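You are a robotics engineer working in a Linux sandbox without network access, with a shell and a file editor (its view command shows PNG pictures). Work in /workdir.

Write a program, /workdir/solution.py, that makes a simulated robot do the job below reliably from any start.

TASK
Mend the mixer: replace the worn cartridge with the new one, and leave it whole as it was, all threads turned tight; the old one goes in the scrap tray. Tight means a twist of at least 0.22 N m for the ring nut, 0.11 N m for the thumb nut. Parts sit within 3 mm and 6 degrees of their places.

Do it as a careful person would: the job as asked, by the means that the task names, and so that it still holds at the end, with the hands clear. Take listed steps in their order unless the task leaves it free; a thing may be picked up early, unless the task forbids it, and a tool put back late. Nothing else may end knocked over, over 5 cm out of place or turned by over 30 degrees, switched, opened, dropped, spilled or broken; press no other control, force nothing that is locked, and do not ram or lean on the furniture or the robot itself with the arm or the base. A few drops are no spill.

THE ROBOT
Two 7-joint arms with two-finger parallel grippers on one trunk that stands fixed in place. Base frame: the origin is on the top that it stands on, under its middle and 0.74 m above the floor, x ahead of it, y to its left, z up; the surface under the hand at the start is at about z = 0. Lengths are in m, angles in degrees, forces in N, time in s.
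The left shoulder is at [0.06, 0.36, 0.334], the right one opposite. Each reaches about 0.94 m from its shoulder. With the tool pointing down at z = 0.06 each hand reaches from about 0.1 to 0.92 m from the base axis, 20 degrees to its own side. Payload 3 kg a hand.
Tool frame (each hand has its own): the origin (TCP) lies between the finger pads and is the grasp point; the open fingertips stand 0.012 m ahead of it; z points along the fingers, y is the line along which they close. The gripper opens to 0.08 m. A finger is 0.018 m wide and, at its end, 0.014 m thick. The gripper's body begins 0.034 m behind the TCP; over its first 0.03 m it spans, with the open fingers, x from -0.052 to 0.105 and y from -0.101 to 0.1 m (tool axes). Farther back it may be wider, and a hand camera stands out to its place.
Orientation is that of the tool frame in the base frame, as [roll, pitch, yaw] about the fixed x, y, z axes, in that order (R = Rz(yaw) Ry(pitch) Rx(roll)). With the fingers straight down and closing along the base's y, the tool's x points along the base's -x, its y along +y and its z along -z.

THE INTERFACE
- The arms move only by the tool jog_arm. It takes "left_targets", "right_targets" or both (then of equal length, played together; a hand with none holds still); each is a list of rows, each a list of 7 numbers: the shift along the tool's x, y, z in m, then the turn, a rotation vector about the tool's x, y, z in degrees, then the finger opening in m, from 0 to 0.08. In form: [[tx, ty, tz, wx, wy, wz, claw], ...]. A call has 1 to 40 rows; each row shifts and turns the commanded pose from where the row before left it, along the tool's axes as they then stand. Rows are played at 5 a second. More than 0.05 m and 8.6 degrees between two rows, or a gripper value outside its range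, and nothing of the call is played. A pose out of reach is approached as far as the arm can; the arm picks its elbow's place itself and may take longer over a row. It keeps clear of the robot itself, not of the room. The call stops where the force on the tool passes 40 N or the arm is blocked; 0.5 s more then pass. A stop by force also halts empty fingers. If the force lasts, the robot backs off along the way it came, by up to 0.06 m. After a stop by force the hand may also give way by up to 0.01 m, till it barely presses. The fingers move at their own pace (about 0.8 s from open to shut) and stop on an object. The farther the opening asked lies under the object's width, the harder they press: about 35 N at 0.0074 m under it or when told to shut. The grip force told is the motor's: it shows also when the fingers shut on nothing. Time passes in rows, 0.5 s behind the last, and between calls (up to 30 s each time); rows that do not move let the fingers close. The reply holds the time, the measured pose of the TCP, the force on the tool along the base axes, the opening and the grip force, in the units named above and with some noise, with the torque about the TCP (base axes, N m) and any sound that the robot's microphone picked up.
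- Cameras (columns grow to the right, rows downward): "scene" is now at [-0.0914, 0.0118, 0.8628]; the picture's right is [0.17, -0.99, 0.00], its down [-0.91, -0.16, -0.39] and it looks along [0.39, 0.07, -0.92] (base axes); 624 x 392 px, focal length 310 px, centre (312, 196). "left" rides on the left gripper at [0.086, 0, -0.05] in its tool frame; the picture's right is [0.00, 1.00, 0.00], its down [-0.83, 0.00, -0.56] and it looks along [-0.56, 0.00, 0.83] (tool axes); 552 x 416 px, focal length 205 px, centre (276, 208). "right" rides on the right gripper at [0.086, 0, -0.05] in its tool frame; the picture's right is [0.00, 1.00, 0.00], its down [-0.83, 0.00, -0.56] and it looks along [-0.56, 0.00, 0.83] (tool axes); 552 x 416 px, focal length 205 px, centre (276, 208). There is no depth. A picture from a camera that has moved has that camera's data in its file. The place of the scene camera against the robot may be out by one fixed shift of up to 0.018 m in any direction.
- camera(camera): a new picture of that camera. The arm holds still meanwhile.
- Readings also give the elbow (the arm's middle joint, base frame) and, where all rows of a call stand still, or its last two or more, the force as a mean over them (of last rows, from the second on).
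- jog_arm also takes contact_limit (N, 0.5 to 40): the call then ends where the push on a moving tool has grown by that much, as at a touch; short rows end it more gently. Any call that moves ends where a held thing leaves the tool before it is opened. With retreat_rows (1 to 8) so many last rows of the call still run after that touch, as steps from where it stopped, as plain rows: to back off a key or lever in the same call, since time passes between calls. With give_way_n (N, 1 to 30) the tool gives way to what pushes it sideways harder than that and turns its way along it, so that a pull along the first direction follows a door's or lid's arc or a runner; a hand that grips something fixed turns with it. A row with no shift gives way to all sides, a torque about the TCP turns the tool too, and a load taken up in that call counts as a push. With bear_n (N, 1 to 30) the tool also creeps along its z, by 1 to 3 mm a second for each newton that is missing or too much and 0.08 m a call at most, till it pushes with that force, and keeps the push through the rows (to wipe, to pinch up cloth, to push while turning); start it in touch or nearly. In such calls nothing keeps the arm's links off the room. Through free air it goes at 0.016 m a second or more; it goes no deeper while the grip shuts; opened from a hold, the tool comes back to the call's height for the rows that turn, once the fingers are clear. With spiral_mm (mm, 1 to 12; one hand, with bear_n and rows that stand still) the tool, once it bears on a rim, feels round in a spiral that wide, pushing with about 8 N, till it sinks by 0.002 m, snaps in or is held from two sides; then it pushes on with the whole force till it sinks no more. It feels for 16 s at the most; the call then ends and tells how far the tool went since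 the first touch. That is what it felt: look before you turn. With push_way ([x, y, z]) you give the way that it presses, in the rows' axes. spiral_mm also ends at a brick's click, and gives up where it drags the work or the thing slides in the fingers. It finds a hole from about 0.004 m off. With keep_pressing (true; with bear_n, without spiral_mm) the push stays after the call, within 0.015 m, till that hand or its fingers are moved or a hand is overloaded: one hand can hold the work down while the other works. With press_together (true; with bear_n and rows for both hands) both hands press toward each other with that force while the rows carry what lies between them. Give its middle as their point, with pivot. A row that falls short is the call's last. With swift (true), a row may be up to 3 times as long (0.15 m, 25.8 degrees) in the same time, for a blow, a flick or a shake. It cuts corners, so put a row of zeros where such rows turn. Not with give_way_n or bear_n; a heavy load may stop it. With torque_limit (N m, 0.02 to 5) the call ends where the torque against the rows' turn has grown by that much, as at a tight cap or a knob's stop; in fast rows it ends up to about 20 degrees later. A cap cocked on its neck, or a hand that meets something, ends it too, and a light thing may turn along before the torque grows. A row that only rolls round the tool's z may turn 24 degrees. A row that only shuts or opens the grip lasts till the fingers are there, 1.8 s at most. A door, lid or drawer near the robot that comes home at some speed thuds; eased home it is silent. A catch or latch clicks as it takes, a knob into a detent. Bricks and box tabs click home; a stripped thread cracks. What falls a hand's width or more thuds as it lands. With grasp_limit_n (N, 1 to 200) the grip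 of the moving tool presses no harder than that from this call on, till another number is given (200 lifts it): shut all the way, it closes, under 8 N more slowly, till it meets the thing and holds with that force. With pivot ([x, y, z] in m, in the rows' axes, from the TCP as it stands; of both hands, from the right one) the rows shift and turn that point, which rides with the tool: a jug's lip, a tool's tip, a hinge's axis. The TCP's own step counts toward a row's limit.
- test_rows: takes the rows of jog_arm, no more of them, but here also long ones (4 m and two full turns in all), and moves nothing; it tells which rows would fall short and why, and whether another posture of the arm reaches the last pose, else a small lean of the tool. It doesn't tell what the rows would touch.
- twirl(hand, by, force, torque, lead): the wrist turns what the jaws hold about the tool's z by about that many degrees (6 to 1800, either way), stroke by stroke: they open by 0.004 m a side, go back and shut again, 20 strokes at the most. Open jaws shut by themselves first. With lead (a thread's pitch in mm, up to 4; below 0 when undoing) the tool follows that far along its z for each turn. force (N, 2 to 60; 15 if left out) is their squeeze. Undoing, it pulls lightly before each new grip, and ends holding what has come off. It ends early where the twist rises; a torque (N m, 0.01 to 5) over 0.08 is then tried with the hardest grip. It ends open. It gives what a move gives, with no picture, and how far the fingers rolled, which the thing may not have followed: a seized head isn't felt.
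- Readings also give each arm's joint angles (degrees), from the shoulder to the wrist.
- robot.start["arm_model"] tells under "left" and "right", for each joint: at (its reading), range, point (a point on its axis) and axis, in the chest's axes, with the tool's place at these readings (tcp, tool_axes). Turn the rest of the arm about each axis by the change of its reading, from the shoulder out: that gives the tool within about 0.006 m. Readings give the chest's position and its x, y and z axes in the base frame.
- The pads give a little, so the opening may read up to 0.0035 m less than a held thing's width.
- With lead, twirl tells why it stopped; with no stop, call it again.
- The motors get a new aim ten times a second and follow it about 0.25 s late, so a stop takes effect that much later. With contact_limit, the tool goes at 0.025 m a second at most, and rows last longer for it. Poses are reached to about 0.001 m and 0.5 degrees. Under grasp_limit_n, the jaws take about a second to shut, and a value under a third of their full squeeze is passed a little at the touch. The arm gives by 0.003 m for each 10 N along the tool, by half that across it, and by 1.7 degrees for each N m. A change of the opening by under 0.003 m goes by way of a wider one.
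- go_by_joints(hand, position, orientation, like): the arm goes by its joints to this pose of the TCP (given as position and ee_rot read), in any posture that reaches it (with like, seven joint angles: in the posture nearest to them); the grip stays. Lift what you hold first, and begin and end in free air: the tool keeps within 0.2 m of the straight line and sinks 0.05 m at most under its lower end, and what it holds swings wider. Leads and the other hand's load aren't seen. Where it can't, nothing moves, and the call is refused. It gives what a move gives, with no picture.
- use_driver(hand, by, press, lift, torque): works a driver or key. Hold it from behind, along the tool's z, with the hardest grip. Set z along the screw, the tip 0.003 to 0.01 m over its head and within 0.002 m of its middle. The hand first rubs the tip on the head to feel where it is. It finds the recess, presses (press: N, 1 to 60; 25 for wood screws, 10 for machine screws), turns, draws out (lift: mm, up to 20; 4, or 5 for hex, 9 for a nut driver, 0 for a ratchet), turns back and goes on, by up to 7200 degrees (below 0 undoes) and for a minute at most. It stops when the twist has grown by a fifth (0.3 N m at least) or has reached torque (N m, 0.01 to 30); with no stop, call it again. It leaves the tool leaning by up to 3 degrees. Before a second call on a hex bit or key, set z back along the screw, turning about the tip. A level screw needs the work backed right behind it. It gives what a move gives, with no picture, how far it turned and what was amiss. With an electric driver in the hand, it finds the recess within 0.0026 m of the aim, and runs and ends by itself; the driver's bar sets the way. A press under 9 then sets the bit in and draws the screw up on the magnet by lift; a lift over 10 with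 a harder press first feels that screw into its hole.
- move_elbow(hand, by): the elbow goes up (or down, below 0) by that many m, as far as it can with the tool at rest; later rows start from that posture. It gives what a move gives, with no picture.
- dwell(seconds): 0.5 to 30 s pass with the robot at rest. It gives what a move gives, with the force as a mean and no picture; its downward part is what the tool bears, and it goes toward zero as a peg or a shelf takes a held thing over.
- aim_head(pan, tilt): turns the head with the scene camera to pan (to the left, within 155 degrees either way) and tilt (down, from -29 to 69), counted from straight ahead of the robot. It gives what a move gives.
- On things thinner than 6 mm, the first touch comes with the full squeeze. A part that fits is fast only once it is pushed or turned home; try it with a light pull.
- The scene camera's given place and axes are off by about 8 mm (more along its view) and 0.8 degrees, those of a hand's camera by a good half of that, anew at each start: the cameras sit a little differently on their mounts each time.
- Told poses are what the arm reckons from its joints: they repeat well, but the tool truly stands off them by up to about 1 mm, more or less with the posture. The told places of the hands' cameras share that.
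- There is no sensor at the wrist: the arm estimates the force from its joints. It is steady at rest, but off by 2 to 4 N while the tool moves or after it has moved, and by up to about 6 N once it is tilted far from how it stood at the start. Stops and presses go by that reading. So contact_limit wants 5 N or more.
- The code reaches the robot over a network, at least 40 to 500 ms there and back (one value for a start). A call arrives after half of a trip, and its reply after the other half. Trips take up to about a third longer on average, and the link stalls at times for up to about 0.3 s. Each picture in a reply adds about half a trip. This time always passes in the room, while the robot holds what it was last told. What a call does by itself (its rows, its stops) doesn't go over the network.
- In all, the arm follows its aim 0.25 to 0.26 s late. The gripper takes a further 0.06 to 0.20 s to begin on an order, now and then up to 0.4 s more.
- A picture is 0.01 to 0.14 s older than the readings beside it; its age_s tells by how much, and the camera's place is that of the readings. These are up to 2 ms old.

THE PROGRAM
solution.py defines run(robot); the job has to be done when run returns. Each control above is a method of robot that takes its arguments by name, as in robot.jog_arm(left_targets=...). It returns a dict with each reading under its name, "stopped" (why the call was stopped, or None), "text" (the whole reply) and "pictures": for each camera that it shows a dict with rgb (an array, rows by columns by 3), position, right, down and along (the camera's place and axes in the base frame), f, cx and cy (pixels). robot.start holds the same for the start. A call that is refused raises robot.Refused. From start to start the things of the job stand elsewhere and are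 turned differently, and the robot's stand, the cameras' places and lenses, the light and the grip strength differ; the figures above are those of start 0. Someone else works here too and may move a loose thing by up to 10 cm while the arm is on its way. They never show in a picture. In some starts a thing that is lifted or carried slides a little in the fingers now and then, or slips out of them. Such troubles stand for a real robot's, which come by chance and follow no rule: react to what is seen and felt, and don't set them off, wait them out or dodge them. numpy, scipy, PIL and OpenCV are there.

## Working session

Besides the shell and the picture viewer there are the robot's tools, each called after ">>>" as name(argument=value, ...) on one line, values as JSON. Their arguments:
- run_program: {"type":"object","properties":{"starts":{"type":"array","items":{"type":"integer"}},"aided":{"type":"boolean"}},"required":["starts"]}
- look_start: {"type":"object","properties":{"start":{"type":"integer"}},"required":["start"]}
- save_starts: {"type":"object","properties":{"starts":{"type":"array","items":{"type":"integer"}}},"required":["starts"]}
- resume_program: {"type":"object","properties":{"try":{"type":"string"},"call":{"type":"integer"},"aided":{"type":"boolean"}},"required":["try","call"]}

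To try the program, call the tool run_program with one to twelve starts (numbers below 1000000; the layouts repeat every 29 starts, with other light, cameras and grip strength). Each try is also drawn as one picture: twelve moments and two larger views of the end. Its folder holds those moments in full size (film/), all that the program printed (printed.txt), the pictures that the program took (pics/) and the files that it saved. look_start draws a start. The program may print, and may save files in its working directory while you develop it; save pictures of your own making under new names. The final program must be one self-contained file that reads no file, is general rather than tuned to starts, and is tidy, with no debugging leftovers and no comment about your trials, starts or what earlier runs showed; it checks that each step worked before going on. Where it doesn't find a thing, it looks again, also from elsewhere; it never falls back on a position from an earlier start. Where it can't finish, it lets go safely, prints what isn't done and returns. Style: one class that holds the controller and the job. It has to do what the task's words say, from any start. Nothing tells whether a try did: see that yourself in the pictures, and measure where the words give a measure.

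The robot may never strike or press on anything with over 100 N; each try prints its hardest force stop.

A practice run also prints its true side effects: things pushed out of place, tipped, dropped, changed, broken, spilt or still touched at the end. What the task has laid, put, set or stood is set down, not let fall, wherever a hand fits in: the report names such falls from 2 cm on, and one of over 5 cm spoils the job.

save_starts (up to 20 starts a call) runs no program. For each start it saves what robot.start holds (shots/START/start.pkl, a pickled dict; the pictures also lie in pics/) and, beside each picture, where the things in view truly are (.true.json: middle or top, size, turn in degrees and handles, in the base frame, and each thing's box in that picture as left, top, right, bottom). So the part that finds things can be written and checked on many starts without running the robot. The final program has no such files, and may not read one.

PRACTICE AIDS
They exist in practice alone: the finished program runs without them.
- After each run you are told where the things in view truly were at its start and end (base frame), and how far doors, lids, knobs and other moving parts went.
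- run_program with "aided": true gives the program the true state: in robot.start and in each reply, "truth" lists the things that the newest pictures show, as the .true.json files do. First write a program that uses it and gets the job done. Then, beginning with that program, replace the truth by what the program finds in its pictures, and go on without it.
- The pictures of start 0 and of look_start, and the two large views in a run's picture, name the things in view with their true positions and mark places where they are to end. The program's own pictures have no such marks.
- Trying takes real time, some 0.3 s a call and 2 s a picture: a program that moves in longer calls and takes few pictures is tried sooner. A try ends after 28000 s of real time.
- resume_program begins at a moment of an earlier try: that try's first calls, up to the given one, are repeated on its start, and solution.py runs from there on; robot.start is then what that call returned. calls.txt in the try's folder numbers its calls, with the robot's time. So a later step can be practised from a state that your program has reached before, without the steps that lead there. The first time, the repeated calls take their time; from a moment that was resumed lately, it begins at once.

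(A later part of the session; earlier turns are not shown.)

```bash
cd /workdir/dev; cat job1.py
```

```text
# For each part: the height of its foot when seated, its width, and how far above its foot it is held.
SEAT = {NUT: 0.165, HANDLE: 0.143, DOME: 0.105, RING: 0.1075, WORN: 0.094, NEW: 0.094}
WIDTH = {NUT: 0.0245, HANDLE: 0.0425, DOME: 0.047, RING: 0.04, WORN: 0.008, NEW: 0.008}
HOLD = {NUT: 0.0145, HANDLE: 0.0145, DOME: 0.0355, RING: 0.028, WORN: 0.056, NEW: 0.056}
# Where a part that has fallen is pinched: the point, the axes of the part along which the fingers may close,
# and how many degrees askew it may lie, for closing turns it straight.
PINCHES = {NUT: [(0.008 * Z, Z, 16), (0.008 * Z, X + Y, 16)],
           DOME: [(0.017 * Z - 0.013 * X, Z, 16), (0.017 * Z, X + Y, 16)],
           RING: [(0.012 * Z - 0.01 * X, Z, 16), (0.012 * Z, X + Y, 16)],
           HANDLE: [(0.011 * Z, Z, 16), (0.011 * Z, X + Y, 16), (0.012 * Z - 0.055 * X, Y, 16)]}
PINCHES[WORN] = PINCHES[NEW] = [(0.01 * Z, X + Y, 31), (0.024 * Z, X + Y, 31), (0.058 * Z, X + Y, 46), (0.067 * Z, X + Y, 31)]
# The lean from which a part that is let go still falls back on its foot.
TIPPING = {NUT: 38, HANDLE: 66, DOME: 33, RING: 38, WORN: 12, NEW: 12}
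# For each thread: its pitch in mm, the squeeze, and the twist that it is turned to. Each takes three turns.
THREADS = {NUT: (1.0, 20, 0.22), RING: (1.5, 25, 0.36)}
# The score from which a thing counts as found.
SURE = {NUT: 0.4, HANDLE: 0.33, DOME: 0.34, RING: 0.3, WORN: 0.2, NEW: 0.2, TRAY: 0.45}
STEM_TOP, SOCKET_TOP = 0.173, 0.117
SLACKS = (0.022, 0.009)  # how much wider than a part the fingers open: in the open, and where room is short
LOWEST = 0.1402  # with the TCP any lower, the palm meets the cartridge's stem
CRUISE, CEILING = 0.097, 0.45  # the hand travels above any loose thing, and goes over nothing higher than that
SHOULDER, MIDWAY = np.array([[0.06, -0.36, 0], [0.4, -0.08, 0]])
CAMERA, GAZE = np.array([[0.086, 0, -0.05], [-0.47, 0, 0.88]])  # GAZE: the middle of its view clear of the fingers
WALL = 0.42  # the wall stands so far behind the mixer
TILTS = (0, -15, 15, -30, 30, 50)  # those with which the hand can still reach the table
MARGINS = np.array([0, 0.003, 0.007, 0.014, 0.025])
CELL, CORNER, CELLS = 0.0025, np.array([-0.2, -0.8]), (480, 640)
GROUND = CORNER + CELL * (np.dstack(np.indices(CELLS)) + 0.5)
# Pillars (x, y to both sides, radius, height) that stand for the head's post and the arms' bases.
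ROBOT = ((0, 0, 0.055, 0.13), (-0.04, 0, 0.05, 1), (0.06, 0.36, 0.08, 1), (-0.02, 0.36, 0.085, 0.14), (0.02, 0.31, 0.055, 0.02))
PILLARS = [np.array([radius * spin(Z, angle)[:, 0] + [x, side * y, z] for angle in range(0, 360, 20)
                     for z in np.linspace(0, min(height, 0.3), 8)]) for x, y, radius, height in ROBOT for side in (-1, 1)]
OVERVIEW = np.array([[0.3, -0.1, 0.36, 0, 0], [0.3, 0.1, 0.36, 0, 0], [0.22, 0.05, 0.36, 180, 0],
                     [0.42, 0.15, 0.36, 180, 0], [0.4, -0.1, 0.36, 90, 0], [0.22, 0.15, 0.36, 0, 0]])
TRIES = 6
HEAD = np.vstack([moved(SHAPES[name], p=SEAT[name] * Z) for name in (HANDLE, NUT)])
MIXER = np.vstack([HEAD, SHAPES[PLATE], SHAPES[SPOUT]])


def box(xs, ys, zs, pitch=0.01):
    """Points on the faces of a box."""
    points = np.array(list(itertools.product(*(np.linspace(a, b, int(abs(b - a) / pitch) + 2) for a, b in (xs, ys, zs)))))
    return points[((points == points.min(0)) | (points == points.max(0))).any(1)]


PALM = np.vstack([box((-0.032, 0.032), (-0.101, 0.101), (-0.034, -0.1)),
                  box((-0.053, 0.06), (-0.045, 0.045), (-0.045, -0.1)),
                  box((0.06, 0.105), (-0.045, 0.045), (-0.055, -0.1)),
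                  box((-0.05, 0.05), (-0.05, 0.05), (-0.1, -0.26), 0.02)])
FINGER = np.vstack([box((-0.009, 0.009), (0, 0.014), (0.012, -0.01), 0.005),
                    box((-0.011, 0.011), (0.005, 0.032), (-0.01, -0.034))])
WRIST = box((-0.06, 0.06), (-0.06, 0.06), (-0.07, -0.06), 0.02)


# A pose of the hand is (x, y, z, yaw, tilt). At yaw 0 its camera is on the side of -x; tilt raises the camera.
def frame(pose):
    return spin(Z, pose[3]) @ np.diag([-1, 1, -1]) @ spin(Y, pose[4])


def raised(pose, by):
    return np.add(pose, [0, 0, by, 0, 0])


def fingers(opening):
    return [(FINGER + opening / 2 * Y) * [1, side, 1] for side in (-1, 1)]


def wrapped(degrees):
    return (degrees + 180) % 360 - 180


def heading(vector):
    return np.degrees(np.arctan2(vector[1], vector[0]))


def lean(R):
    return np.degrees(np.arccos(np.clip(R[2, 2], -1, 1)))


def apart(a, b):
    return np.hypot(a[0] - b[0], a[1] - b[1])


def windings(place, yaws):
    """Those yaws, give or take a full turn, that the wrist can take at this place."""
    return [yaw + turn for yaw in yaws for turn in (-360, 0, 360) if -95 < yaw + turn - heading(place - SHOULDER) < 185]


def strain(pose):
    """How far the wrist is outside the ring round the shoulder in which the arm moves freely."""
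    return max(abs(apart(pose[:3] - 0.21 * frame(pose)[:, 2], SHOULDER) - 0.53) - 0.2, 0)


def cells(points):
    return tuple(np.clip((points[:, :2] - CORNER) / CELL, 0, np.subtract(CELLS, 1)).astype(int).T)


def points(name, R, p):
    return SHAPES[name][SHAPES[name][:, 12] != DULL, :3] @ R.T + p


def middle(name, R, p):
    return points(name, R, p).mean(0)


def settled(name, R):
    """The lean at which a part comes to rest that is let go turned by R: 0, 90 or 180."""
    if name == HANDLE and abs(R[2, 1]) < 0.7:
        return 180 * int(lean(R) > (TIPPING[name] if R[2, 0] < 0 else 25))  # it is not to come down on its lever
    return 90 * int(lean(R) > TIPPING[name]) + 90 * int(lean(R) > 180 - TIPPING[name])


def landings(name, grip):
    """The tilts with which a part that is held so can be set down, best first: (cost, tilt, the part's last lean)."""
    cloud, hand, found = points(name, *grip)[::3], np.vstack([PALM, FINGER]), []
    for tilt in range(-30, 91, 5):
        R = frame([0, 0, 0, 0, tilt])
        if (cloud @ R[2]).min() < (hand @ R[2]).min() + 0.005:
            last = settled(name, R @ grip[0])
            found.append(((name != WORN) * last / 90 + abs(lean(R @ grip[0]) - last) / 200 + abs(tilt) / 400, tilt, last))
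    return sorted(found)


def rests(name):
    """The ways in which a thing can lie on the table."""
    if name in (TRAY, LEAFLET):
        return [spin(Z, yaw) for yaw in (range(0, 180, 8) if name == TRAY else range(-40, 41, 2))]
    if name == HANDLE:
        sides = [LEVEL, spin(X, 180), spin(Y, -6) @ spin(X, 90), spin(Y, -6) @ spin(X, -90)]
        return [spin(Z, yaw) @ side for side in sides for yaw in range(0, 360, 10)]
    lying = [spin(Z, yaw) @ spin(Y, 90) for yaw in range(0, 360, 15)]
    return [LEVEL] + lying + [spin(X, 180)] * (name not in (WORN, NEW))


def leanings(name):
    """The ways in which a part can lie with one side up on another thing."""
    return [R @ spin(axis, angle) for R in rests(name) for axis in (X, Y) for angle in (-20, 20) if abs(R[2] @ axis) < 0.5]


class Mender:
    """Replaces the mixer's cartridge with the right arm. A step that fails raises RuntimeError and is tried again."""

    def __init__(self, robot):
        self.robot, self.now = robot, robot.start
        self.claw = self.opening = 0.08  # the opening now asked for, and the one that frees the part at hand
        self.mount = np.zeros(7)  # correction to the told place of the hand's camera
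        self.axis, self.yaw = None, 0.0  # where the mixer stands
        self.things = {}  # name: (R, p) of all that is not in the hand
        self.unsure = set()  # things whose pose is only a guess
        self.misses = []  # places where the thing now sought was looked or felt for in vain
        self.shoves = []  # places toward which it has been pushed
        self.held, self.grip, self.gap = None, None, 0.0  # the part in the hand, its (R, p) in the tool's frame
        self.fixed = np.zeros(CELLS, np.float32)
        self.relief = None
        self.heard = ''
        self.fallen = set()  # parts that slipped out of the fingers and have not been taken up since

    # The arm

    def call(self, control, **arguments):
        """Works a control and returns why it stopped, or ''."""
        try:
            self.now = getattr(self.robot, control)(**arguments)
        except self.robot.Refused as refusal:
            raise RuntimeError(f'{control} was refused: {refusal}')
        stop = self.now['stopped'] or ''
        self.heard += str(self.now.get('heard') or '')
        if self.held and ('left the tool' in stop or self.now['right_finger_gap'] < self.gap / 2):
            name = self.forget()
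            self.things[name] = LEVEL, self.tool()[1] * [1, 1, 0]
            self.unsure.add(name)
            self.fallen.add(name)
            self.call('dwell', seconds=2)
            raise RuntimeError(f'the {name} slipped out of the fingers')
        return stop

    def tool(self):
        R = Rotation.from_euler('xyz', self.now['right_ee_rot'], degrees=True).as_matrix()
        return R, np.array(self.now['right_position'])

    def pose(self):
        R, p = self.tool()
        rough = heading(p - SHOULDER) - self.now['right_joint angles'][6]
        return np.r_[p, rough + wrapped(heading(R[:, 1]) - 90 - rough), np.degrees(np.arctan2(R[2, 0], -R[2, 2]))]

    def rows(self, way, step=0.03, swing=8):
        (R, p), rows = self.tool(), []
        for pose in way:
            shift, turn = pose[:3] - p, Rotation.from_matrix(R.T @ frame(pose)).as_rotvec(degrees=True)
            count = int(max(np.linalg.norm(shift) / step, np.linalg.norm(turn) / swing)) + 1
            rows += [np.r_[spin(turn, -i / count) @ R.T @ shift, turn] / count for i in range(count)]
            R, p = frame(pose), pose[:3]
        return rows

    def targets(self, rows):
        return [[*map(float, row), self.claw] for row in rows]

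    def play(self, rows, **limits):
        for first in range(0, len(rows), 40):
            stop = self.call('jog_arm', right_targets=self.targets(rows[first:first + 40]), **limits)
            if stop:
                return stop
        return ''

    def jaws(self, opening):
        self.claw = float(opening)
        self.play([np.zeros(6)])

    def rise(self, to, step=0.03, **limits):
        """Moves straight up or down to that height and returns why it stopped, or ''."""
        R, p = self.tool()
        count = int(abs(to - p[2]) / step) + 1
        return self.play([np.r_[R[2] * (to - p[2]) / count, 0, 0, 0]] * count, **limits)

    def follow(self, way):
        """Goes through free air along these poses and trims the hand onto the last."""
        still = [np.zeros(6)] * 2
        stop = self.play(self.rows(way) + still)
        for _ in range(2):
            error = np.sum(self.rows(way[-1:]), 0)
            if stop or np.abs(error[:3]).max() < 0.0005 and np.abs(error[3:]).max() < 0.4:
                break
            stop = self.play([0.8 * row for row in self.rows(way[-1:])] + still[1:])
        if stop or np.linalg.norm(self.tool()[1] - way[-1][:3]) > 0.004:
            raise RuntimeError(f'the hand did not arrive: {stop or "it fell short"}')

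    def reaches(self, way):
        way = way[::-(len(way) // 38 + 1)][::-1]
        try:
            reply = self.robot.test_rows(right_targets=self.targets(self.rows(way, 4, 180)))
        except self.robot.Refused:
            return False
        return 'every row is in reach' in reply['text']

    # The room

    def chart(self, things, *clouds):
        """Maps the heights of the things and of any further points, widened by each of the margins."""
        heights = np.zeros(CELLS, np.float32)
        cloud = np.vstack([points(name, *pose) for name, pose in things.items()] + list(clouds))
        np.maximum.at(heights, cells(cloud), cloud[:, 2])
        heights = np.maximum(cv2.morphologyEx(heights, cv2.MORPH_CLOSE, np.ones((9, 9))), self.fixed)
        self.relief = []
        for margin in MARGINS:
            disc = cv2.getStructuringElement(cv2.MORPH_ELLIPSE, (2 * round(margin / CELL) + 1,) * 2)
            self.relief.append(cv2.dilate(heights + np.minimum(heights / 5, float(margin)), disc))
        self.relief = np.array(self.relief)

    def others(self, name):
        return {other: pose for other, pose in self.things.items() if other != name}

    def wall_off(self, where, height):
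        self.fixed[where] = np.maximum(self.fixed[where], height)

    def floor(self, places):
        """The height of the table, plate or tray under the places; NaN where nothing can lie."""
        heights = self.relief[0][cells(places)]
        return np.where((self.fixed[cells(places)] > 0) | (places[:, 0] < 0), np.nan, heights * (heights < 0.015))

    def outline(self, opening):
        """Points on the hand and its load, in the tool's frame."""
        return np.vstack([PALM, *fingers(opening)] + ([points(self.held, *self.grip)[::3]] if self.held else []))

    def sunk(self, pose, outline):
        """How far the hand in this pose would have to rise to clear the chart, for each of the margins."""
        R, p = frame(pose), pose[:3]
        inward = unit(R[:, :2] @ R[:, :2].T @ unit((SHOULDER - p) * [1, 1, 0]))
        cloud = np.vstack([outline @ R.T, WRIST + 0.088 * inward - 0.21 * R[:, 2]]) + p
        return (self.relief[(slice(None), *cells(cloud))] - cloud[:, 2]).max(1)

    def clearance(self, pose, outline):
        return MARGINS[self.sunk(pose, outline) <= 0].max(initial=0)

    def route(self, stops, cruise):
        """Poses that lead through the stops, rising over what is in the way; None if that is too high."""
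        line = [self.pose()]
        for stop in stops:
            change = stop - line[-1]
            count = int(max(np.hypot(*change[:2]) / 0.028, np.hypot(*change[3:]) / 7.8)) + 1
            line += list(np.linspace(line[-1], stop, count + 1)[1:])
        outline = self.outline(max(self.claw, self.now['right_finger_gap']))
        need = np.array([np.maximum(pose[2] + self.sunk(pose, outline) + 0.014, cruise) for pose in line])
        if need[1:, 0].max() > CEILING:
            return None
        need = np.where(need < CEILING, need, cruise).max(1)
        need = np.maximum(need[:-1], need[1:])
        climb, descent = np.maximum.accumulate(np.r_[line[0][2], need]), np.maximum.accumulate(np.r_[line[-1][2], need[::-1]])
        way = [line[0]]
        for a, b, level in zip(line, line[1:], np.minimum(climb[1:], descent[:0:-1])):
            way += [raised(a, level - a[2])] * int(abs(level - way[-1][2]) > 1e-4) + [raised(b, level - b[2])]
        return way[1:] + [line[-1]]

    def approach(self, goals, short=0.0):
        """Goes to that much above the first of the goals that is in reach, and returns its number, or None."""
        self.chart(self.things)
        failed = []
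        for number, goal in enumerate(goals):
            if failed.count(tuple(goal[3:])) > 1 or len(failed) > 40:
                continue
            above = raised(goal, short)
            detour = [np.r_[MIDWAY, self.pose()[3:]], np.r_[MIDWAY, goal[3:]]]
            for stops, cruise in (([above], CRUISE), ([above], 0.05), (detour + [above], CRUISE)):
                way = self.route(stops, cruise)
                if way and self.reaches(way + [goal]):
                    self.follow(way)
                    return number
            failed.append(tuple(goal[3:]))
        return None

    def travel(self, goals, short=0.0):
        number = self.approach(goals, short)
        if number is None:
            raise RuntimeError('the hand finds no way there')
        return goals[number]
```

```bash
cd /workdir/dev; cat job2.py
```

```text
    # The eye

    def look(self):
        picture = self.robot.camera(camera='right')['pictures']['right']
        R, p = self.tool()
        hand = fingers(self.now['right_finger_gap']) + ([points(self.held, *self.grip)] if self.held else [])
        return {**remounted(analyse(picture), self.mount), 'hand': [piece @ R.T + p for piece in hand]}

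    def uncluttered(self, view, name):
        known = {other: points(other, *pose) for other, pose in self.others(name).items() if other not in self.unsure}
        outlines = [known.pop(flat) for flat in (PLATE, TRAY) if flat in known]
        return masked(view, view['hand'] + PILLARS + list(known.values()), outlines)

    def hidden(self, eye, point):
        ray = np.linspace(eye, point, 80)[:-2]
        return (self.relief[0][cells(ray)] > ray[:, 2] + 0.002).any()

    def look_at(self, name, point, height, yaw, earlier=()):
        """Looks down at the point from about that height and yaw, where nothing hides it, unlike the earlier views."""
        self.chart(self.others(name))
        distance = apart(point, SHOULDER)
        place = point + unit((point - SHOULDER) * [1, 1, 0]) * (np.clip(distance, 0.38, 0.74) - distance)
        outline, stands = self.outline(self.claw), []
        yaws = windings(place, self.yaw + np.arange(0, 360, 30))
        for turn, (back, tilt) in itertools.product(yaws, ((0, 0), (0.06, 0), (0, -20), (0.1, -20))):
            pose = np.r_[place[:2] - back * spin(Z, turn)[:2, 0], height, turn, tilt]
            pose = raised(pose, max(self.sunk(pose, outline)[-1] + 0.014, 0))
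            eye = pose[:3] + frame(pose) @ CAMERA
            askew = max(0.91 - unit(point - eye) @ frame(pose) @ GAZE, 0)
            effort = abs(wrapped(turn - yaw)) / 1000 + back + pose[2] - tilt / 300 + 5 * strain(pose)
            again = any(np.linalg.norm(view['eye'] - eye) < 0.05 for view in earlier)
            stands.append((effort + 3 * askew + self.hidden(eye, point) + again, pose))
        self.approach([pose for _, pose in sorted(stands, key=lambda stand: stand[0]) if pose[2] < CEILING])
        return self.look()

    def on_mixer(self, p):
        return apart(p, self.axis) < 0.02 and p[2] > 0.06

    def worth(self, name, hit):
        """The score of a hit, scaled so that 1 counts as found; on the mixer much of a part is hidden."""
        return hit[0] / SURE[name] * (1.3 if self.on_mixer(hit[2]) else 1)

    def promise(self, name, hit):
        """The worth of a hit, less for each time that the thing was missed there."""
        return self.worth(name, hit) * 0.7 ** sum(apart(middle(name, *hit[1:]), place) < 0.03 for place in self.misses)

    def miss(self, name):
        self.unsure.add(name)
        self.misses.append(middle(name, *self.things[name]))

    def sighting(self, name, view):
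        return refine([view], SHAPES[name], *self.things[name], 0.005, turns=[Z] * (name in (HANDLE, TRAY)))

    def glimpsed(self, name, view):
        return self.worth(name, self.sighting(name, view)) > 0.6

    def recheck(self, name, view, worth=0.7):
        """Whether the thing shows where it is thought to be; its pose is then corrected."""
        hit = self.sighting(name, view)
        if self.worth(name, hit) > worth:
            self.things[name] = hit[1:]
        return self.worth(name, hit) > worth

    def refresh(self, view):
        """Follows the loose things that someone has moved; returns whether there was one."""
        self.chart(self.things)
        changed = False
        for name, (R, p) in list(self.things.items()):
            top = np.r_[middle(name, R, p)[:2], points(name, R, p)[:, 2].max()]
            if name not in SURE or name in self.unsure or self.on_mixer(p) or lean(R) > 8:
                continue
            if not shows(view, top) or self.hidden(view['eye'], top) or self.glimpsed(name, view):
                continue
            level = [T for T in rests(name) if lean(T) < 1]
            hits = search(self.uncluttered(view, name), SHAPES[name], level, top, 0.12, self.floor)
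            if hits and self.worth(name, hits[0]) > 0.9:
                self.things[name], changed = hits[0][1:], True
        return changed

    def candidates(self, name, view, centre, reach, ways=rests):
        """Poses in which the thing may show, on the table or on the mixer: best first."""
        self.chart(self.others(name))
        hits = search(self.uncluttered(view, name), SHAPES[name], ways(name), centre, reach, self.floor, keep=12)
        if name in SEAT and apart(centre, self.axis) < reach and shows(view, self.axis + 0.14 * Z):
            places = self.axis + np.arange(SEAT[name], 0.18, 0.002)[:, None] * Z
            _, R, p = ranked(sweep(view, SHAPES[name], R, places) for R in rests(name) if lean(R) < 1)[0]
            hits.append(refine([view], SHAPES[name], R, p, 0.003, LEVEL, LEVEL))
        return sorted(hits, key=lambda hit: apart(middle(name, *hit[1:]), centre) - self.promise(name, hit))

    def grounded(self, name, R, p):
        """The pose laid flat on what is under it, if it is nearly so; else just kept out of the table."""
        T = spin(Z, heading(R[:, 0])) @ spin(X, 180 * (lean(R) > 90))
        q = middle(name, R, p) - middle(name, T, 0)
        gap = points(name, T, q)[:, 2].min() - self.floor(q[None])[0]
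        if lean(T.T @ R) < 11 and abs(gap) < 0.005:
            return T, q - gap * Z
        return R, p - min(points(name, R, p)[:, 2].min(), 0) * Z

    def examine(self, name, R, p):
        """Looks closely and returns whether two views agree that the thing is there; its pose is then noted."""
        self.things[name], centre, mounted = (R, p), middle(name, R, p), self.on_mixer(p)
        views, hits = [], []
        for turn in (0, 120, 120):
            view = self.look_at(name, centre, 0.21 if name == TRAY or mounted else 0.11, self.pose()[3] + turn, views)
            for ways in (rests, leanings)[:1 + (name in SEAT)]:
                found = self.candidates(name, view, centre, 0.03, ways)
                hits += [hit for hit in found if self.on_mixer(hit[2]) == mounted][:3]
            views.append(view if mounted else self.uncluttered(view, name))
            fits = [refine([other, views[-1]], SHAPES[name], *hit[1:], 0.004, LEVEL, LEVEL, 8)
                    for other in views[:-1] for hit in hits]
            fits = [fit for fit in fits if self.worth(name, fit) > 1]
            if fits:
                break
        else:
            self.miss(name)
            return False
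        self.things[name] = refine(views, SHAPES[name], *self.grounded(name, *ranked(fits)[0][1:]), 0.003)[1:]
        self.unsure.discard(name)
        return True

    def locate(self, name):
        """Finds a thing where it was, else round there, else anywhere on the table."""
        guess, yaw = middle(name, *self.things[name]) + 0.01 * Z, self.pose()[3]
        looks = [(guess, 0.22, 0, 0.16), (guess, 0.26, 180, 0.24)]
        table = [np.array([x, y, 0.02]) for x in (0.12, 0.38, 0.62) for y in (-0.5, -0.2, 0.1, 0.4)]
        looks += [(place, 0.3, turn, 0.22) for turn in (0, 150) for place in sorted(table, key=lambda q: apart(q, guess))]
        for centre, height, turn, reach in looks:
            view = self.look_at(name, centre, height, yaw + turn)
            if name not in self.unsure and self.recheck(name, view):
                self.refresh(view)
                return
            self.unsure.add(name)
            for hit in self.candidates(name, view, centre, reach):
                if self.promise(name, hit) > 0.75 and self.examine(name, *hit[1:]):
                    return
        self.misses = []
        raise RuntimeError(f'the {name} is nowhere to be seen')

    def find_mixer(self, view):
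        """Poses of the whole mixer under each thing that looks like its thumb nut."""
        near = np.array(list(itertools.product((-0.004, 0, 0.004), (-0.004, 0, 0.004), [-SEAT[NUT]])))
        shape, hits = MIXER[MIXER[:, 12] != CHROME], []
        for _, _, p in search(view, SHAPES[NUT], [LEVEL], 0.35 * X, 0.4, lambda places: 0 * places[:, 0] + SEAT[NUT], 5):
            _, R, p = ranked(sweep(view, shape, spin(Z, yaw), p + near) for yaw in range(0, 360, 6))[0]
            hits.append(refine([view], shape, R, p, 0.006, turns=[Z], swing=3))
        return hits

    def find(self, name, views, centre, reach):
        """The hit for a thing that the views agree on best."""
        self.chart(self.others(name))
        hits = [hit for view in views for hit in search(view, SHAPES[name], rests(name), centre, reach, self.floor, 5)[:2]]
        support = [sum(refine([view], SHAPES[name], R, p, 0.008)[0] for view in views if shows(view, middle(name, R, p)))
                   for _, R, p in hits]
        return hits[int(np.argmax(support))] if hits else (0, LEVEL, centre)

    def place_mixer(self, axis, yaw):
        self.axis, self.yaw = np.r_[axis[:2], 0], yaw
        for name in (PLATE, BODY, SPOUT, WORN, RING, DOME, HANDLE, NUT):
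            self.things[name] = spin(Z, yaw), self.axis + SEAT.get(name, 0) * Z

    def calibrate(self, views):
        """Finds the mixer's axis and the camera's true mount together, from views all round the mixer."""
        targets = ((HEAD, np.array([[0, 0.015, 0.17], [0, -0.015, 0.17], [-0.03, 0, 0.165], [0.01, 0, 0.175]]), 1.0),
                   (SHAPES[PLATE], np.array(list(itertools.product((-0.04, 0.04), (-0.05, 0.05), [0.012]))), 0.7))

        def errors(x, marks):
            placed = [(view, corners @ spin(Z, x[9]).T + [*x[7:9], 0], *rest) for view, corners, *rest in marks]
            misses = [weight * (project(remounted(view, x[:7]), corners) - pixels) for view, corners, pixels, weight in placed]
            return np.r_[np.ravel(misses), x[:7] / np.repeat([0.01, 0.02], [3, 4])]

        x = np.r_[np.zeros(7), self.axis[:2], self.yaw]
        for span in (0.02, 0.005, 0.002, 0.002):
            marks = []
            for view, (shape, corners, weight) in itertools.product(views, targets):
                trial, edges = remounted(view, x[:7]), shape[shape[:, 12] < PLAIN]
                score, R, p = refine([trial], edges, spin(Z, x[9]), np.r_[x[7:9], 0], span, turns=[Z], swing=1.5)
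                if score > 0.2:
                    marks.append((view, corners, project(trial, corners @ R.T + p), weight))
            x = least_squares(errors, x, loss='cauchy', f_scale=0.7, x_scale=[0.01] * 9 + [0.6], args=(marks,)).x
        if len(marks) < 9 or np.median(np.abs(errors(x, marks))) > 0.6:
            raise RuntimeError('the views of the mixer do not agree')
        self.mount = x[:7]
        self.place_mixer(x[7:9], x[9])

    def survey(self):
        """Finds the mixer, the leaflet behind it, the tray and the new cartridge."""
        self.mount, self.fixed[:], views, hits = np.zeros(7), 0, [], []
        for x, y, radius, height in ROBOT:
            self.wall_off(np.hypot(GROUND[..., 0] - x, np.abs(GROUND[..., 1]) - y) < radius, height)
        self.rise(0.36)
        for stand in OVERVIEW:
            self.follow(list(np.linspace(self.pose(), stand, 4)[1:]))
            views.append(self.look())
            hits = ranked(hits + self.find_mixer(views[-1]))
            if len(views) >= 3 and hits and hits[0][0] > 0.22:
                break
        if not hits:
            raise RuntimeError('the mixer is nowhere to be seen')
        self.place_mixer(hits[0][2], heading(hits[0][1][:, 0]))
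        self.things[LEAFLET] = self.find(LEAFLET, views, self.axis + 0.24 * X, 0.28)[1:]
        for turn, height in ((180, 0.27), (180, 0.21), (90, 0.21), (0, 0.21), (0, 0.27)):
            views.append(self.look_at(None, self.axis + 0.19 * Z, height, self.yaw + turn))
        self.calibrate(views)
        views = [remounted(view, self.mount) for view in views]
        R, p = self.things[LEAFLET] = self.find(LEAFLET, views, self.things[LEAFLET][1], 0.05)[1:]
        self.wall_off((np.abs((GROUND - p[:2]) @ R[:2, :2] - [0.2, 0]) < [0.16, 0.215]).all(2), 0.27)
        self.wall_off(GROUND[..., 0] > self.axis[0] + WALL, 1)
        for name in (TRAY, NEW):
            hit = self.find(name, [self.uncluttered(view, name) for view in views[:4]], 0.35 * X, 0.44)
            self.things[name] = hit[1:]
            if self.worth(name, hit) < 0.75:
                self.locate(name)
```

```bash
cd /workdir/dev; cat job3.py
```

```text
    # The hand

    def close_on(self, name, grip, width, tolerance=0.003):
        self.jaws(0)
        self.gap = self.now['right_finger_gap']
        if abs(self.gap - width) > tolerance:
            self.miss(name)
            raise RuntimeError(f'the fingers did not meet the {name}')
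        del self.things[name]
        self.held, self.grip, self.misses, self.shoves = name, grip, [], []

    def load(self):
        """The pose of the part in the hand."""
        R, p = self.tool()
        return R @ self.grip[0], p + R @ self.grip[1]

    def forget(self):
        """Notes that the part is no longer in the hand, and returns its name."""
        name, self.things[self.held], self.held = self.held, self.load(), None
        return name

    def open_for(self, width, slack=SLACKS[0]):
        self.opening = width + slack
        self.jaws(self.opening)

    def feel_down(self, to, force, beyond=0.0):
        """Lowers the hand gently to that height, or so much beyond it, and returns how far above it it came to bear."""
        for _ in range(2):
            self.rise(to - beyond, 0.0015 if beyond else 0.0025, contact_limit=force)
            if self.tool()[1][2] < to + 0.003:
                break
        return self.tool()[1][2] - to

    def reach_for(self, name, pose):
        """Lowers the open hand round the part."""
        if self.feel_down(pose[2], 8) > 0.004:
            self.unsure.add(name)
            raise RuntimeError(f'something is in the way of the {name}')
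        if not self.now['stopped']:
            self.follow([pose])

    def holds(self, name):
        """Ways to take a loose part: (pose, the part's pose once the fingers are shut, whether it is fit for use)."""
        R, p = self.things[name]
        along = heading(R[:, 0] if name == HANDLE else R[:, 2])
        for yaw in windings(p, (along, along + 180) if name == HANDLE else range(0, 360, 10)) * int(lean(R) < 6):
            yield np.r_[p + HOLD[name] * R[:, 2], yaw, 0], (R, p), True
        for (point, axes, skew), yaw in itertools.product(PINCHES[name], windings(p, along + np.arange(0, 360, 15))):
            closing = spin(Z, yaw)[:, 1] @ R
            askew = np.degrees(np.arccos(min(np.linalg.norm(closing * axes), 1)))
            T, centre = R @ spin(unit(np.cross(closing * axes, closing)), askew), p + R @ point
            for tilt in TILTS * int(askew < skew):
                pose = np.r_[centre - 0.006 * frame([0, 0, 0, yaw, tilt])[:, 2], yaw, tilt]
                yield pose, (T, centre - T @ point), False

    def overlap(self, cloud):
        """The share of the points that lie inside something low."""
        heights = self.relief[0][cells(cloud)]
        return np.mean((heights > cloud[:, 2] + 0.002) & (heights < 0.06))

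    def grips(self, name, righting):
        """The holds for which there is room, best first; with righting, only those that bring the part nearer upright.

        Each is (pose, opening, grip, the width between the shut fingers, whether the part is fit for use)."""
        self.chart(self.others(name))
        cloud, found = points(name, *self.things[name]), []
        for pose, straight, ready in self.holds(name):
            R, turned = frame(pose), points(name, *straight)
            before, after = ((piece - pose[:3]) @ R for piece in (cloud, turned))
            wide, y = (piece[(np.abs(piece[:, 0]) < 0.012) & (piece[:, 2] < 0.013), 1] for piece in (before, after))
            width, span = (WIDTH[name],) * 2 if ready else (np.ptp(y), 2 * np.abs(wide).max())
            if before[:, 2].min() < -0.03 or abs(y.min() + y.max()) > 0.004 or self.overlap(turned) > self.overlap(cloud) + 0.1:
                continue
            for slack in SLACKS:
                swept = [finger for gap in np.arange(width, span + slack, 0.02) for finger in fingers(gap)]
                outline = np.vstack([self.outline(span + slack), *swept])
                lift = max(self.sunk(pose, outline)[1] + 0.002, 0)
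                if lift > 0.005 or span + slack > 0.08:
                    continue
                goal = raised(pose, lift)
                grip = R.T @ straight[0], R.T @ (straight[1] - goal[:3])
                cost, _, last = (-1, 0, 0) if ready else min(landings(name, grip), default=(9, 0, 180))
                if not righting or last < settled(name, self.things[name][0]):
                    cost += 4 * np.abs(turned - cloud).max() + 10 * lift + abs(pose[4]) / 500 + abs(pose[3] - self.yaw) / 1e4
                    cost += 2 * strain(goal) - 4 * self.clearance(goal, outline) - 5 * slack
                    found.append((cost, goal, span + slack, grip, width, ready))
        return [way[1:] for way in sorted(found, key=lambda way: way[0])]

    def crowding(self, places):
        """How unfit the places are for a part: far from the arm's best reach, near low things or near tall ones."""
        rooms = [CELL * cv2.distanceTransform(np.uint8(self.relief[0] < height), cv2.DIST_L2, 5) for height in (0.008, 0.05)]
        low, tall = (room[cells(places)] for room in rooms)
        off = np.abs(apart(places.T, SHOULDER) - 0.48)
        return np.maximum(0.3 * off, 2 * off - 0.36) - np.minimum(low, 0.12) - np.minimum(tall, 0.15) / 2

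    def lanes(self, name):
        """For each direction in which a loose part can slide: the direction, and (length, cost) for each length."""
        R, p = self.things[name]
        centre, cloud = middle(name, R, p), points(name, R, p)[::5]
        core = np.vstack([centre + (cloud - centre) * share for share in (0.3, 0.7)])
        ways, lengths = [spin(Z, angle)[:, 0] for angle in range(0, 360, 15)], np.arange(0.03, 0.1, 0.02)
        ends = np.array([[centre + length * way for length in lengths] for way in ways])
        self.chart({other: pose for other, pose in self.others(name).items() if other != SPOUT})
        free = [[self.relief[0][cells(core + end - centre)].max() < cloud[:, 2].min() + 0.005 for end in row] for row in ends]
        self.chart(self.others(name))
        costs = self.crowding(ends.reshape(-1, 3)).reshape(len(ways), -1) + 0.1 * lengths
        costs += 0.03 * sum(apart(ends.T, place).T < 0.015 for place in self.shoves)
        for way, cost, clear in zip(ways, costs, np.cumprod(free, 1)):
            # Along its axis a lying part does not roll, and a handle that stands on its edge topples.
            cost -= (0.2 if name == HANDLE else 0.02) * (abs(way @ R[:, 2]) - way @ R[:, 2] / 2 * (name == HANDLE))
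            yield way, list(zip(lengths, cost))[:clear.sum()]

    def pushes(self, name):
        """Ways to push a loose part toward the open with shut fingers, best first: (pose, shift, the part's goal)."""
        R, p = self.things[name]
        cloud = points(name, R, p)
        foot, top = cloud[:, 2].min(), cloud[:, 2].max()
        levels = [top - 0.009] if name == HANDLE and settled(name, R) == 90 else [foot + 0.004, foot + 0.016]
        outline, footprint, found = self.outline(0), cKDTree(cloud[:, :2]), []
        for (way, lane), level in itertools.product(self.lanes(name), levels):
            met = cloud[cloud[:, 2] > min(level + 0.003, top - 0.003)]
            centre = met.mean(0)
            met = met[np.abs((met - centre) @ np.cross(Z, way)) < 0.012]
            lever = ((centre - met) @ way).max(initial=0)  # a push from far behind the middle slews the part round
            for yaw, tilt in itertools.product(windings(p, range(0, 360, 30)) * (len(met) > 0), TILTS):
                pose = np.r_[centre[:2], level, yaw, tilt]
                hand = outline @ frame(pose).T
                pose[:3] -= np.r_[0.012 * frame(pose)[:2, 2], hand[:, 2].min()]
                palm, tips = (piece[piece[:, 2] + pose[2] < top + 0.004] for piece in np.split(hand, [len(PALM)]))
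                if not len(tips):
                    continue
                pose[:3] += ((met @ way).min() - ((tips + pose[:3]) @ way).max() - 0.006) * way
                if self.sunk(pose, outline)[1] > -0.002 or (footprint.query(palm[:, :2] + pose[:2])[0] < 0.012).any():
                    continue
                for length, cost in lane:
                    shift = np.r_[(length + 0.006) * way, 0, 0]
                    if self.sunk(pose + shift, outline)[1] > -0.002:
                        break
                    cost += strain(pose) + level + lever + abs(tilt) / 5000
                    found.append((cost, pose, shift, middle(name, R, p) + length * way))
        return [way[1:] for way in sorted(found, key=lambda way: way[0])]

    def shove(self, name):
        self.jaws(0)
        ways = self.pushes(name)
        number = self.approach([way[0] for way in ways], 0.05)
        if number is None:
            self.miss(name)
            raise RuntimeError(f'the {name} lies out of reach')
        pose, shift, goal = ways[number]
        self.shoves.append(goal)
        if self.feel_down(pose[2], 6) < 0.004:
            self.play(self.rows([pose + shift], 0.005), contact_limit=10)
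            self.play(self.rows([self.pose() - 0.004 * unit(shift)]))
        self.rise(pose[2] + 0.05)
        self.open_for(WIDTH[name])
        self.unsure.add(name)
        self.locate(name)

    def pick(self, name, righting=False):
        """Takes a loose part up and returns whether it is then fit for use; where there is no room, shoves it first."""
        self.open_for(WIDTH[name])
        for shoves in range(5):
            ways, (R, p) = self.grips(name, righting and not shoves), self.things[name]
            short = max(points(name, R, p)[:, 2].max() - HOLD[name] + 0.035, 0.045)
            number = self.approach([way[0] for way in ways], short)
            if number is not None:
                break
            self.shove(name)
        else:
            raise RuntimeError(f'there is no room to take the {name}')
        pose, opening, grip, width, ready = ways[number]
        if not self.recheck(name, self.look(), 1 if ready else 0.7):
            self.miss(name)
            raise RuntimeError(f'the {name} is no longer where it was')
        T, q = self.things[name]
        pose = np.r_[q + T @ R.T @ (pose[:3] - p), pose[3] + heading((T @ R.T)[:, 0]), pose[4]]
        self.open_for(opening, 0)
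        self.follow([raised(pose, short)])
        self.reach_for(name, pose)
        self.close_on(name, grip, width, 0.003 if ready else 0.005)
        self.draw_out()
        self.rise(pose[2] + 0.04)
        return ready

    def draw_out(self):
        """Draws the held part out sideways from under anything that overhangs it."""
        self.chart(self.things)
        pose, outline = raised(self.pose(), 0.016), self.outline(self.gap)
        for length, angle in itertools.product(np.arange(0, 0.1, 0.01), range(0, 360, 15)):
            goal = pose + np.r_[length * spin(Z, angle)[:, 0], 0, 0]
            if self.sunk(goal, outline)[1] < 0.035:
                if length:
                    self.play(self.rows([pose, goal], 0.01), contact_limit=12)
                return

    def parking(self):
        """Open places on the table, each with its cost: away from the mixer, and from the other things' ways to it."""
        self.chart(self.things, points(WORN, *self.things[TRAY]))
        places = np.array(list(itertools.product(np.arange(0.24, 0.62, 0.03), np.arange(-0.42, 0.1, 0.03), [0])))
        places = places[(np.abs(apart(places.T, SHOULDER) - 0.53) < 0.17) & (places[:, 1] > self.axis[1] - 0.58)]
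        far = apart(places.T, self.axis)
        costs = self.crowding(places) + 0.1 * far + 0.6 * np.maximum(0.25 - far, 0)
        for p in (p for name, (_, p) in self.things.items() if name in SURE and not self.on_mixer(p)):
            aside = np.abs(np.cross(places - self.axis, p - self.axis)[:, 2]) / np.maximum(far, apart(p, self.axis))
            costs += 0.3 * np.maximum(0.09 - aside, 0)
        return sorted(zip(costs, places), key=lambda spot: spot[0])[:50]

    def awkwardness(self, pose):
        """How hard it will be to take the held part again and right it, if it is laid down from this pose."""
        R, p = frame(pose) @ self.grip[0], pose[:3] + frame(pose) @ self.grip[1]
        yaw = heading(R[:, 0] if self.held == HANDLE else -R[:, 2])
        again = np.r_[(p + R @ PINCHES[self.held][-1][0])[:2], 0.02, yaw, min(TILTS)]
        return abs(wrapped(yaw - heading(p - SHOULDER) - 45)) / 1000 + strain(again) - 8 * self.clearance(again, PALM)

    def spots(self):
        """Poses in which to set the held part down, best first: the worn cartridge in the tray, others on the table."""
        name, now, tilts = self.held, self.pose(), landings(self.held, self.grip)
        tilts = tilts[:2] + [way for way in tilts[2:] if way[1] % 15 == 0 and abs(way[1] - now[4]) < 16]
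        if name == WORN:
            self.chart(self.things)
            R, p = self.things[TRAY]
            offsets = itertools.product((-0.03, -0.015, 0, 0.015, 0.03), repeat=2)
            places = [(0.5 * np.hypot(x, y), p + R @ [x, y, 0.005]) for x, y in offsets]
        else:
            places = self.parking()
        outline, found = self.outline(self.gap + SLACKS[0]), []
        for (cost, place), (upset, tilt, last) in itertools.product(places, tilts):
            height = place[2] + 0.001 - (outline @ frame([0, 0, 0, 0, tilt])[2]).min()
            for yaw in windings(place, range(0, 360, 30)):
                pose = np.r_[place[:2], height, yaw, tilt]
                room, effort = self.clearance(pose, outline), 2 * strain(pose) + abs(yaw - now[3]) / 1e4
                if last and name != WORN:
                    effort += self.awkwardness(pose)
                found += [(cost + upset + effort - 4 * room, pose)] * int(room > 0)
        return [pose for _, pose in sorted(found, key=lambda spot: spot[0])]

    def set_down(self):
        name = self.held
        for _ in range(4):
            if name == WORN and TRAY in self.unsure:
                self.locate(TRAY)
            pose = self.travel(self.spots(), 0.045)
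            view = self.look()
            if name == WORN and not self.glimpsed(TRAY, view):
                self.unsure.add(TRAY)
            elif not self.refresh(view):
                break
        self.rise(pose[2] + 0.012)
        if self.feel_down(pose[2], 5, 0.01) > 0.009:
            raise RuntimeError(f'something is in the way under the {name}')
        R, p = self.things[self.forget()]
        self.rise(self.tool()[1][2] + 0.001)
        self.open_for(min(self.gap, 0.08 - SLACKS[0]))
        self.rise(pose[2] + 0.045)
        self.follow([raised(pose, 0.045)])
        self.things[name] = spin(Z, heading(R[:, 0])), np.r_[p[:2], 0.004 * (name == WORN)]
        if lean(R) > 6 or not self.recheck(name, self.look()):
            self.unsure.add(name)
            self.locate(name)

    # The mixer

    def over_mixer(self, height, yaw):
        return [np.r_[self.axis[:2], height, turn, 0] for turn in windings(self.axis, (yaw, yaw + 180))]

    def twirl(self, **arguments):
        stop = self.call('twirl', hand='right', **arguments)
        self.claw = 0.0 if 'still held' in stop else min(self.now['right_finger_gap'], 0.08)
        return stop

    def take_off(self, name):
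        R, p = self.things[name]
        self.open_for(WIDTH[name])
        height = max(p[2] + HOLD[name], LOWEST)
        goals = self.over_mixer(height, heading(R[:, 0]) if name == HANDLE else self.yaw)
        pose = self.travel(goals, 0.21 - height)
        self.follow([raised(pose, 0.008)])
        self.reach_for(name, pose)
        for _ in range(3 if name in THREADS else 0):
            if 'come off' in self.twirl(by=-840, force=30, lead=-THREADS[name][0]):
                break
            self.open_for(WIDTH[name])
            self.follow([np.r_[pose[:3], self.pose()[3:]]])
        self.close_on(name, (self.tool()[0].T @ spin(Z, heading(R[:, 0])), HOLD[name] * Z), WIDTH[name])
        top = SOCKET_TOP if name in (WORN, NEW) else STEM_TOP
        if (self.rise(self.tool()[1][2] + 0.008, 0.002, contact_limit=12 if name in THREADS else 35)
                or self.rise(top + HOLD[name] + 0.018, 0.01)):
            self.miss(self.forget())
            raise RuntimeError(f'the {name} does not come off')

    def put_on(self, name):
        """Lowers the held part onto the mixer until it is home, or rests on the start of its thread."""
        top = SOCKET_TOP if name == NEW else STEM_TOP
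        goals = self.over_mixer(top + self.grip[1][2] + 0.012, self.yaw)
        if name == HANDLE:
            turn = heading(self.load()[0][:, 0]) - self.pose()[3]
            goals = [goal for goal in goals if abs(wrapped(goal[3] + turn - self.yaw)) < 90]
        pose = self.travel(goals)
        score, R, p = self.height_fit(name, self.look(), *self.load())
        if score < 0.12:
            raise RuntimeError(f'the {name} does not sit right in the fingers')
        home = self.tool()[1][2] - p[2] + SEAT[name] + (0.003 * THREADS[name][0] if name in THREADS else 0)
        if name == HANDLE:
            self.follow([pose + [0, 0, 0, wrapped(self.yaw - heading(R[:, 0])), 0]])
        self.heard = ''
        for slack in (0.0025, 0.0035, 0.0035, 0.0035):
            self.rise(home - 0.004, 0.003, contact_limit=7)
            if self.tool()[1][2] < home + slack or 'snap' in self.heard:
                break
            self.play([np.zeros(6)] * 5, bear_n=10, spiral_mm=3)
        else:
            raise RuntimeError(f'the {name} does not go home')
        if name not in THREADS:
            self.rise(self.tool()[1][2] - 0.004, 0.002)
            self.rise(self.tool()[1][2] + 0.004)
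        if name in (DOME, HANDLE) and 'snap' not in self.heard:
            raise RuntimeError(f'the {name} does not snap home')
        self.things[self.forget()] = spin(Z, self.yaw), self.axis + SEAT[name] * Z

    def tighten(self, name):
        """Runs the nut down its thread, then turns it in slow strokes until it has withstood the twist three times."""
        pitch, force, torque = THREADS[name]
        start = np.r_[self.axis[:2], max(SEAT[name] + HOLD[name], LOWEST), heading(self.axis - SHOULDER) + 45, 0]
        if name == RING:
            self.open_for(WIDTH[name])
            self.rise(LOWEST + 0.003 * pitch)
        self.twirl(by=900, force=force, torque=torque, lead=pitch)
        turned, withstood = self.now['fingers rolled'], 0
        for _ in range(24):
            self.open_for(WIDTH[name])
            self.follow([start])
            self.jaws(0)
            withstood += 'torque grew' in self.play([[0, 0, 0, 0, 0, 2]] * 40, torque_limit=torque)
            turned += start[3] - self.pose()[3]
            if withstood == 3:
                break
        if withstood < 3 or turned < 900:
            raise RuntimeError(f'the {name} does not run home and get tight')

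    def height_fit(self, name, view, R, p):
        return refine([view], SHAPES[name], R, p, 0.007, [view['axes'][:, 0], Z], [Z] * (name == HANDLE), 8)

    def seated(self, name):
        """Whether the part shows in its place on the mixer, from one side or another."""
        R, p = spin(Z, self.yaw), self.axis + SEAT[name] * Z
        for turn in (0, 90, 180):
            score, T, q = self.height_fit(name, self.look_at(None, self.axis + 0.19 * Z, 0.21, self.yaw + turn), R, p)
            if score > 0.17 and -0.005 < q[2] - p[2] < 0.0028 and abs(heading((T @ R.T)[:, 0])) < 4:
                return True
        return False

    # The job

    def in_tray(self):
        R, p = self.things[TRAY]
        return (np.abs((points(WORN, *self.things[WORN]) - p) @ R) < [0.062, 0.072, 0.09]).all()

    def remove(self, name):
        if name in self.unsure:
            self.locate(name)
        if self.on_mixer(self.things[name][1]):
            if name == WORN:
                self.locate(TRAY)
            self.take_off(name)
            self.set_down()

    def scrap(self):
        for name in (TRAY, WORN):
            self.locate(name)
        if WORN in self.fallen or not self.in_tray():
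            self.fallen.discard(WORN)
            self.pick(WORN)
            self.set_down()
        if not self.in_tray():
            raise RuntimeError('the worn cartridge is not in the tray')

    def fetch(self, name):
        """Takes the part upright into the hand; one that lies otherwise is first turned over or brought nearer."""
        self.locate(name)
        righting = False
        for _ in range(6):
            R, p = self.things[name]
            if self.on_mixer(p):
                return self.take_off(name)
            if self.pick(name, righting):
                return None
            self.set_down()
            righting = settled(name, self.things[name][0]) >= max(settled(name, R), 90)
        raise RuntimeError(f'the {name} does not stay upright')

    def install(self, name):
        self.fetch(name)
        self.put_on(name)
        self.unsure.add(name)
        if name in THREADS:
            self.tighten(name)
        self.open_for(WIDTH[name])
        if not self.seated(name):
            raise RuntimeError(f'the {name} is not in its place')
        self.unsure.discard(name)

    def free_hand(self):
        """Sets down what the hand holds, or lets go of what it has met."""
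        if self.held:
            self.set_down()
        else:
            self.jaws(max(self.opening, self.claw))

    def insist(self, step, *arguments):
        self.misses, self.shoves = [], []
        for attempt in range(TRIES):
            try:
                if attempt:
                    self.free_hand()
                return step(*arguments)
            except RuntimeError as trouble:
                print(f'Trouble: {trouble}.')
        raise RuntimeError(f'{TRIES} attempts failed')

    def stow_left_arm(self):
        self.call('go_by_joints', hand='left', position=[0.36, 0.56, 0.52], orientation=[180, 0, 180],
                  like=[0, -30, -35, 125, -20, 85, -25])

    def withdraw(self):
        """Leaves the hand empty and well above the work."""
        try:
            self.free_hand()
            if self.axis is not None:
                self.travel(self.over_mixer(0.34, self.yaw))
        except RuntimeError as trouble:
            print(f'Trouble: {trouble}.')
            if self.held:
                self.forget()
                self.rise(0, 0.005, contact_limit=6)
            self.jaws(self.opening)
            self.rise(0.34)

    def run(self):
        steps = [('clear the left arm', self.stow_left_arm), ('find the things', self.survey)]
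        steps += [(f'take off the {name}', self.remove, name) for name in (NUT, HANDLE, DOME, RING, WORN)]
        steps += [(f'fit the {name}', self.install, name) for name in (NEW, RING, DOME, HANDLE, NUT)]
        steps += [('leave the worn cartridge in the tray', self.scrap)]
        try:
            while steps:
                self.insist(*steps[0][1:])
                steps.pop(0)
            print('The mixer is mended.')
        except RuntimeError as trouble:
            print(f'Giving up: {trouble}. Not done: {"; ".join(step[0] for step in steps)}.')
        self.withdraw()


def run(robot):
    Mender(robot).run()
```

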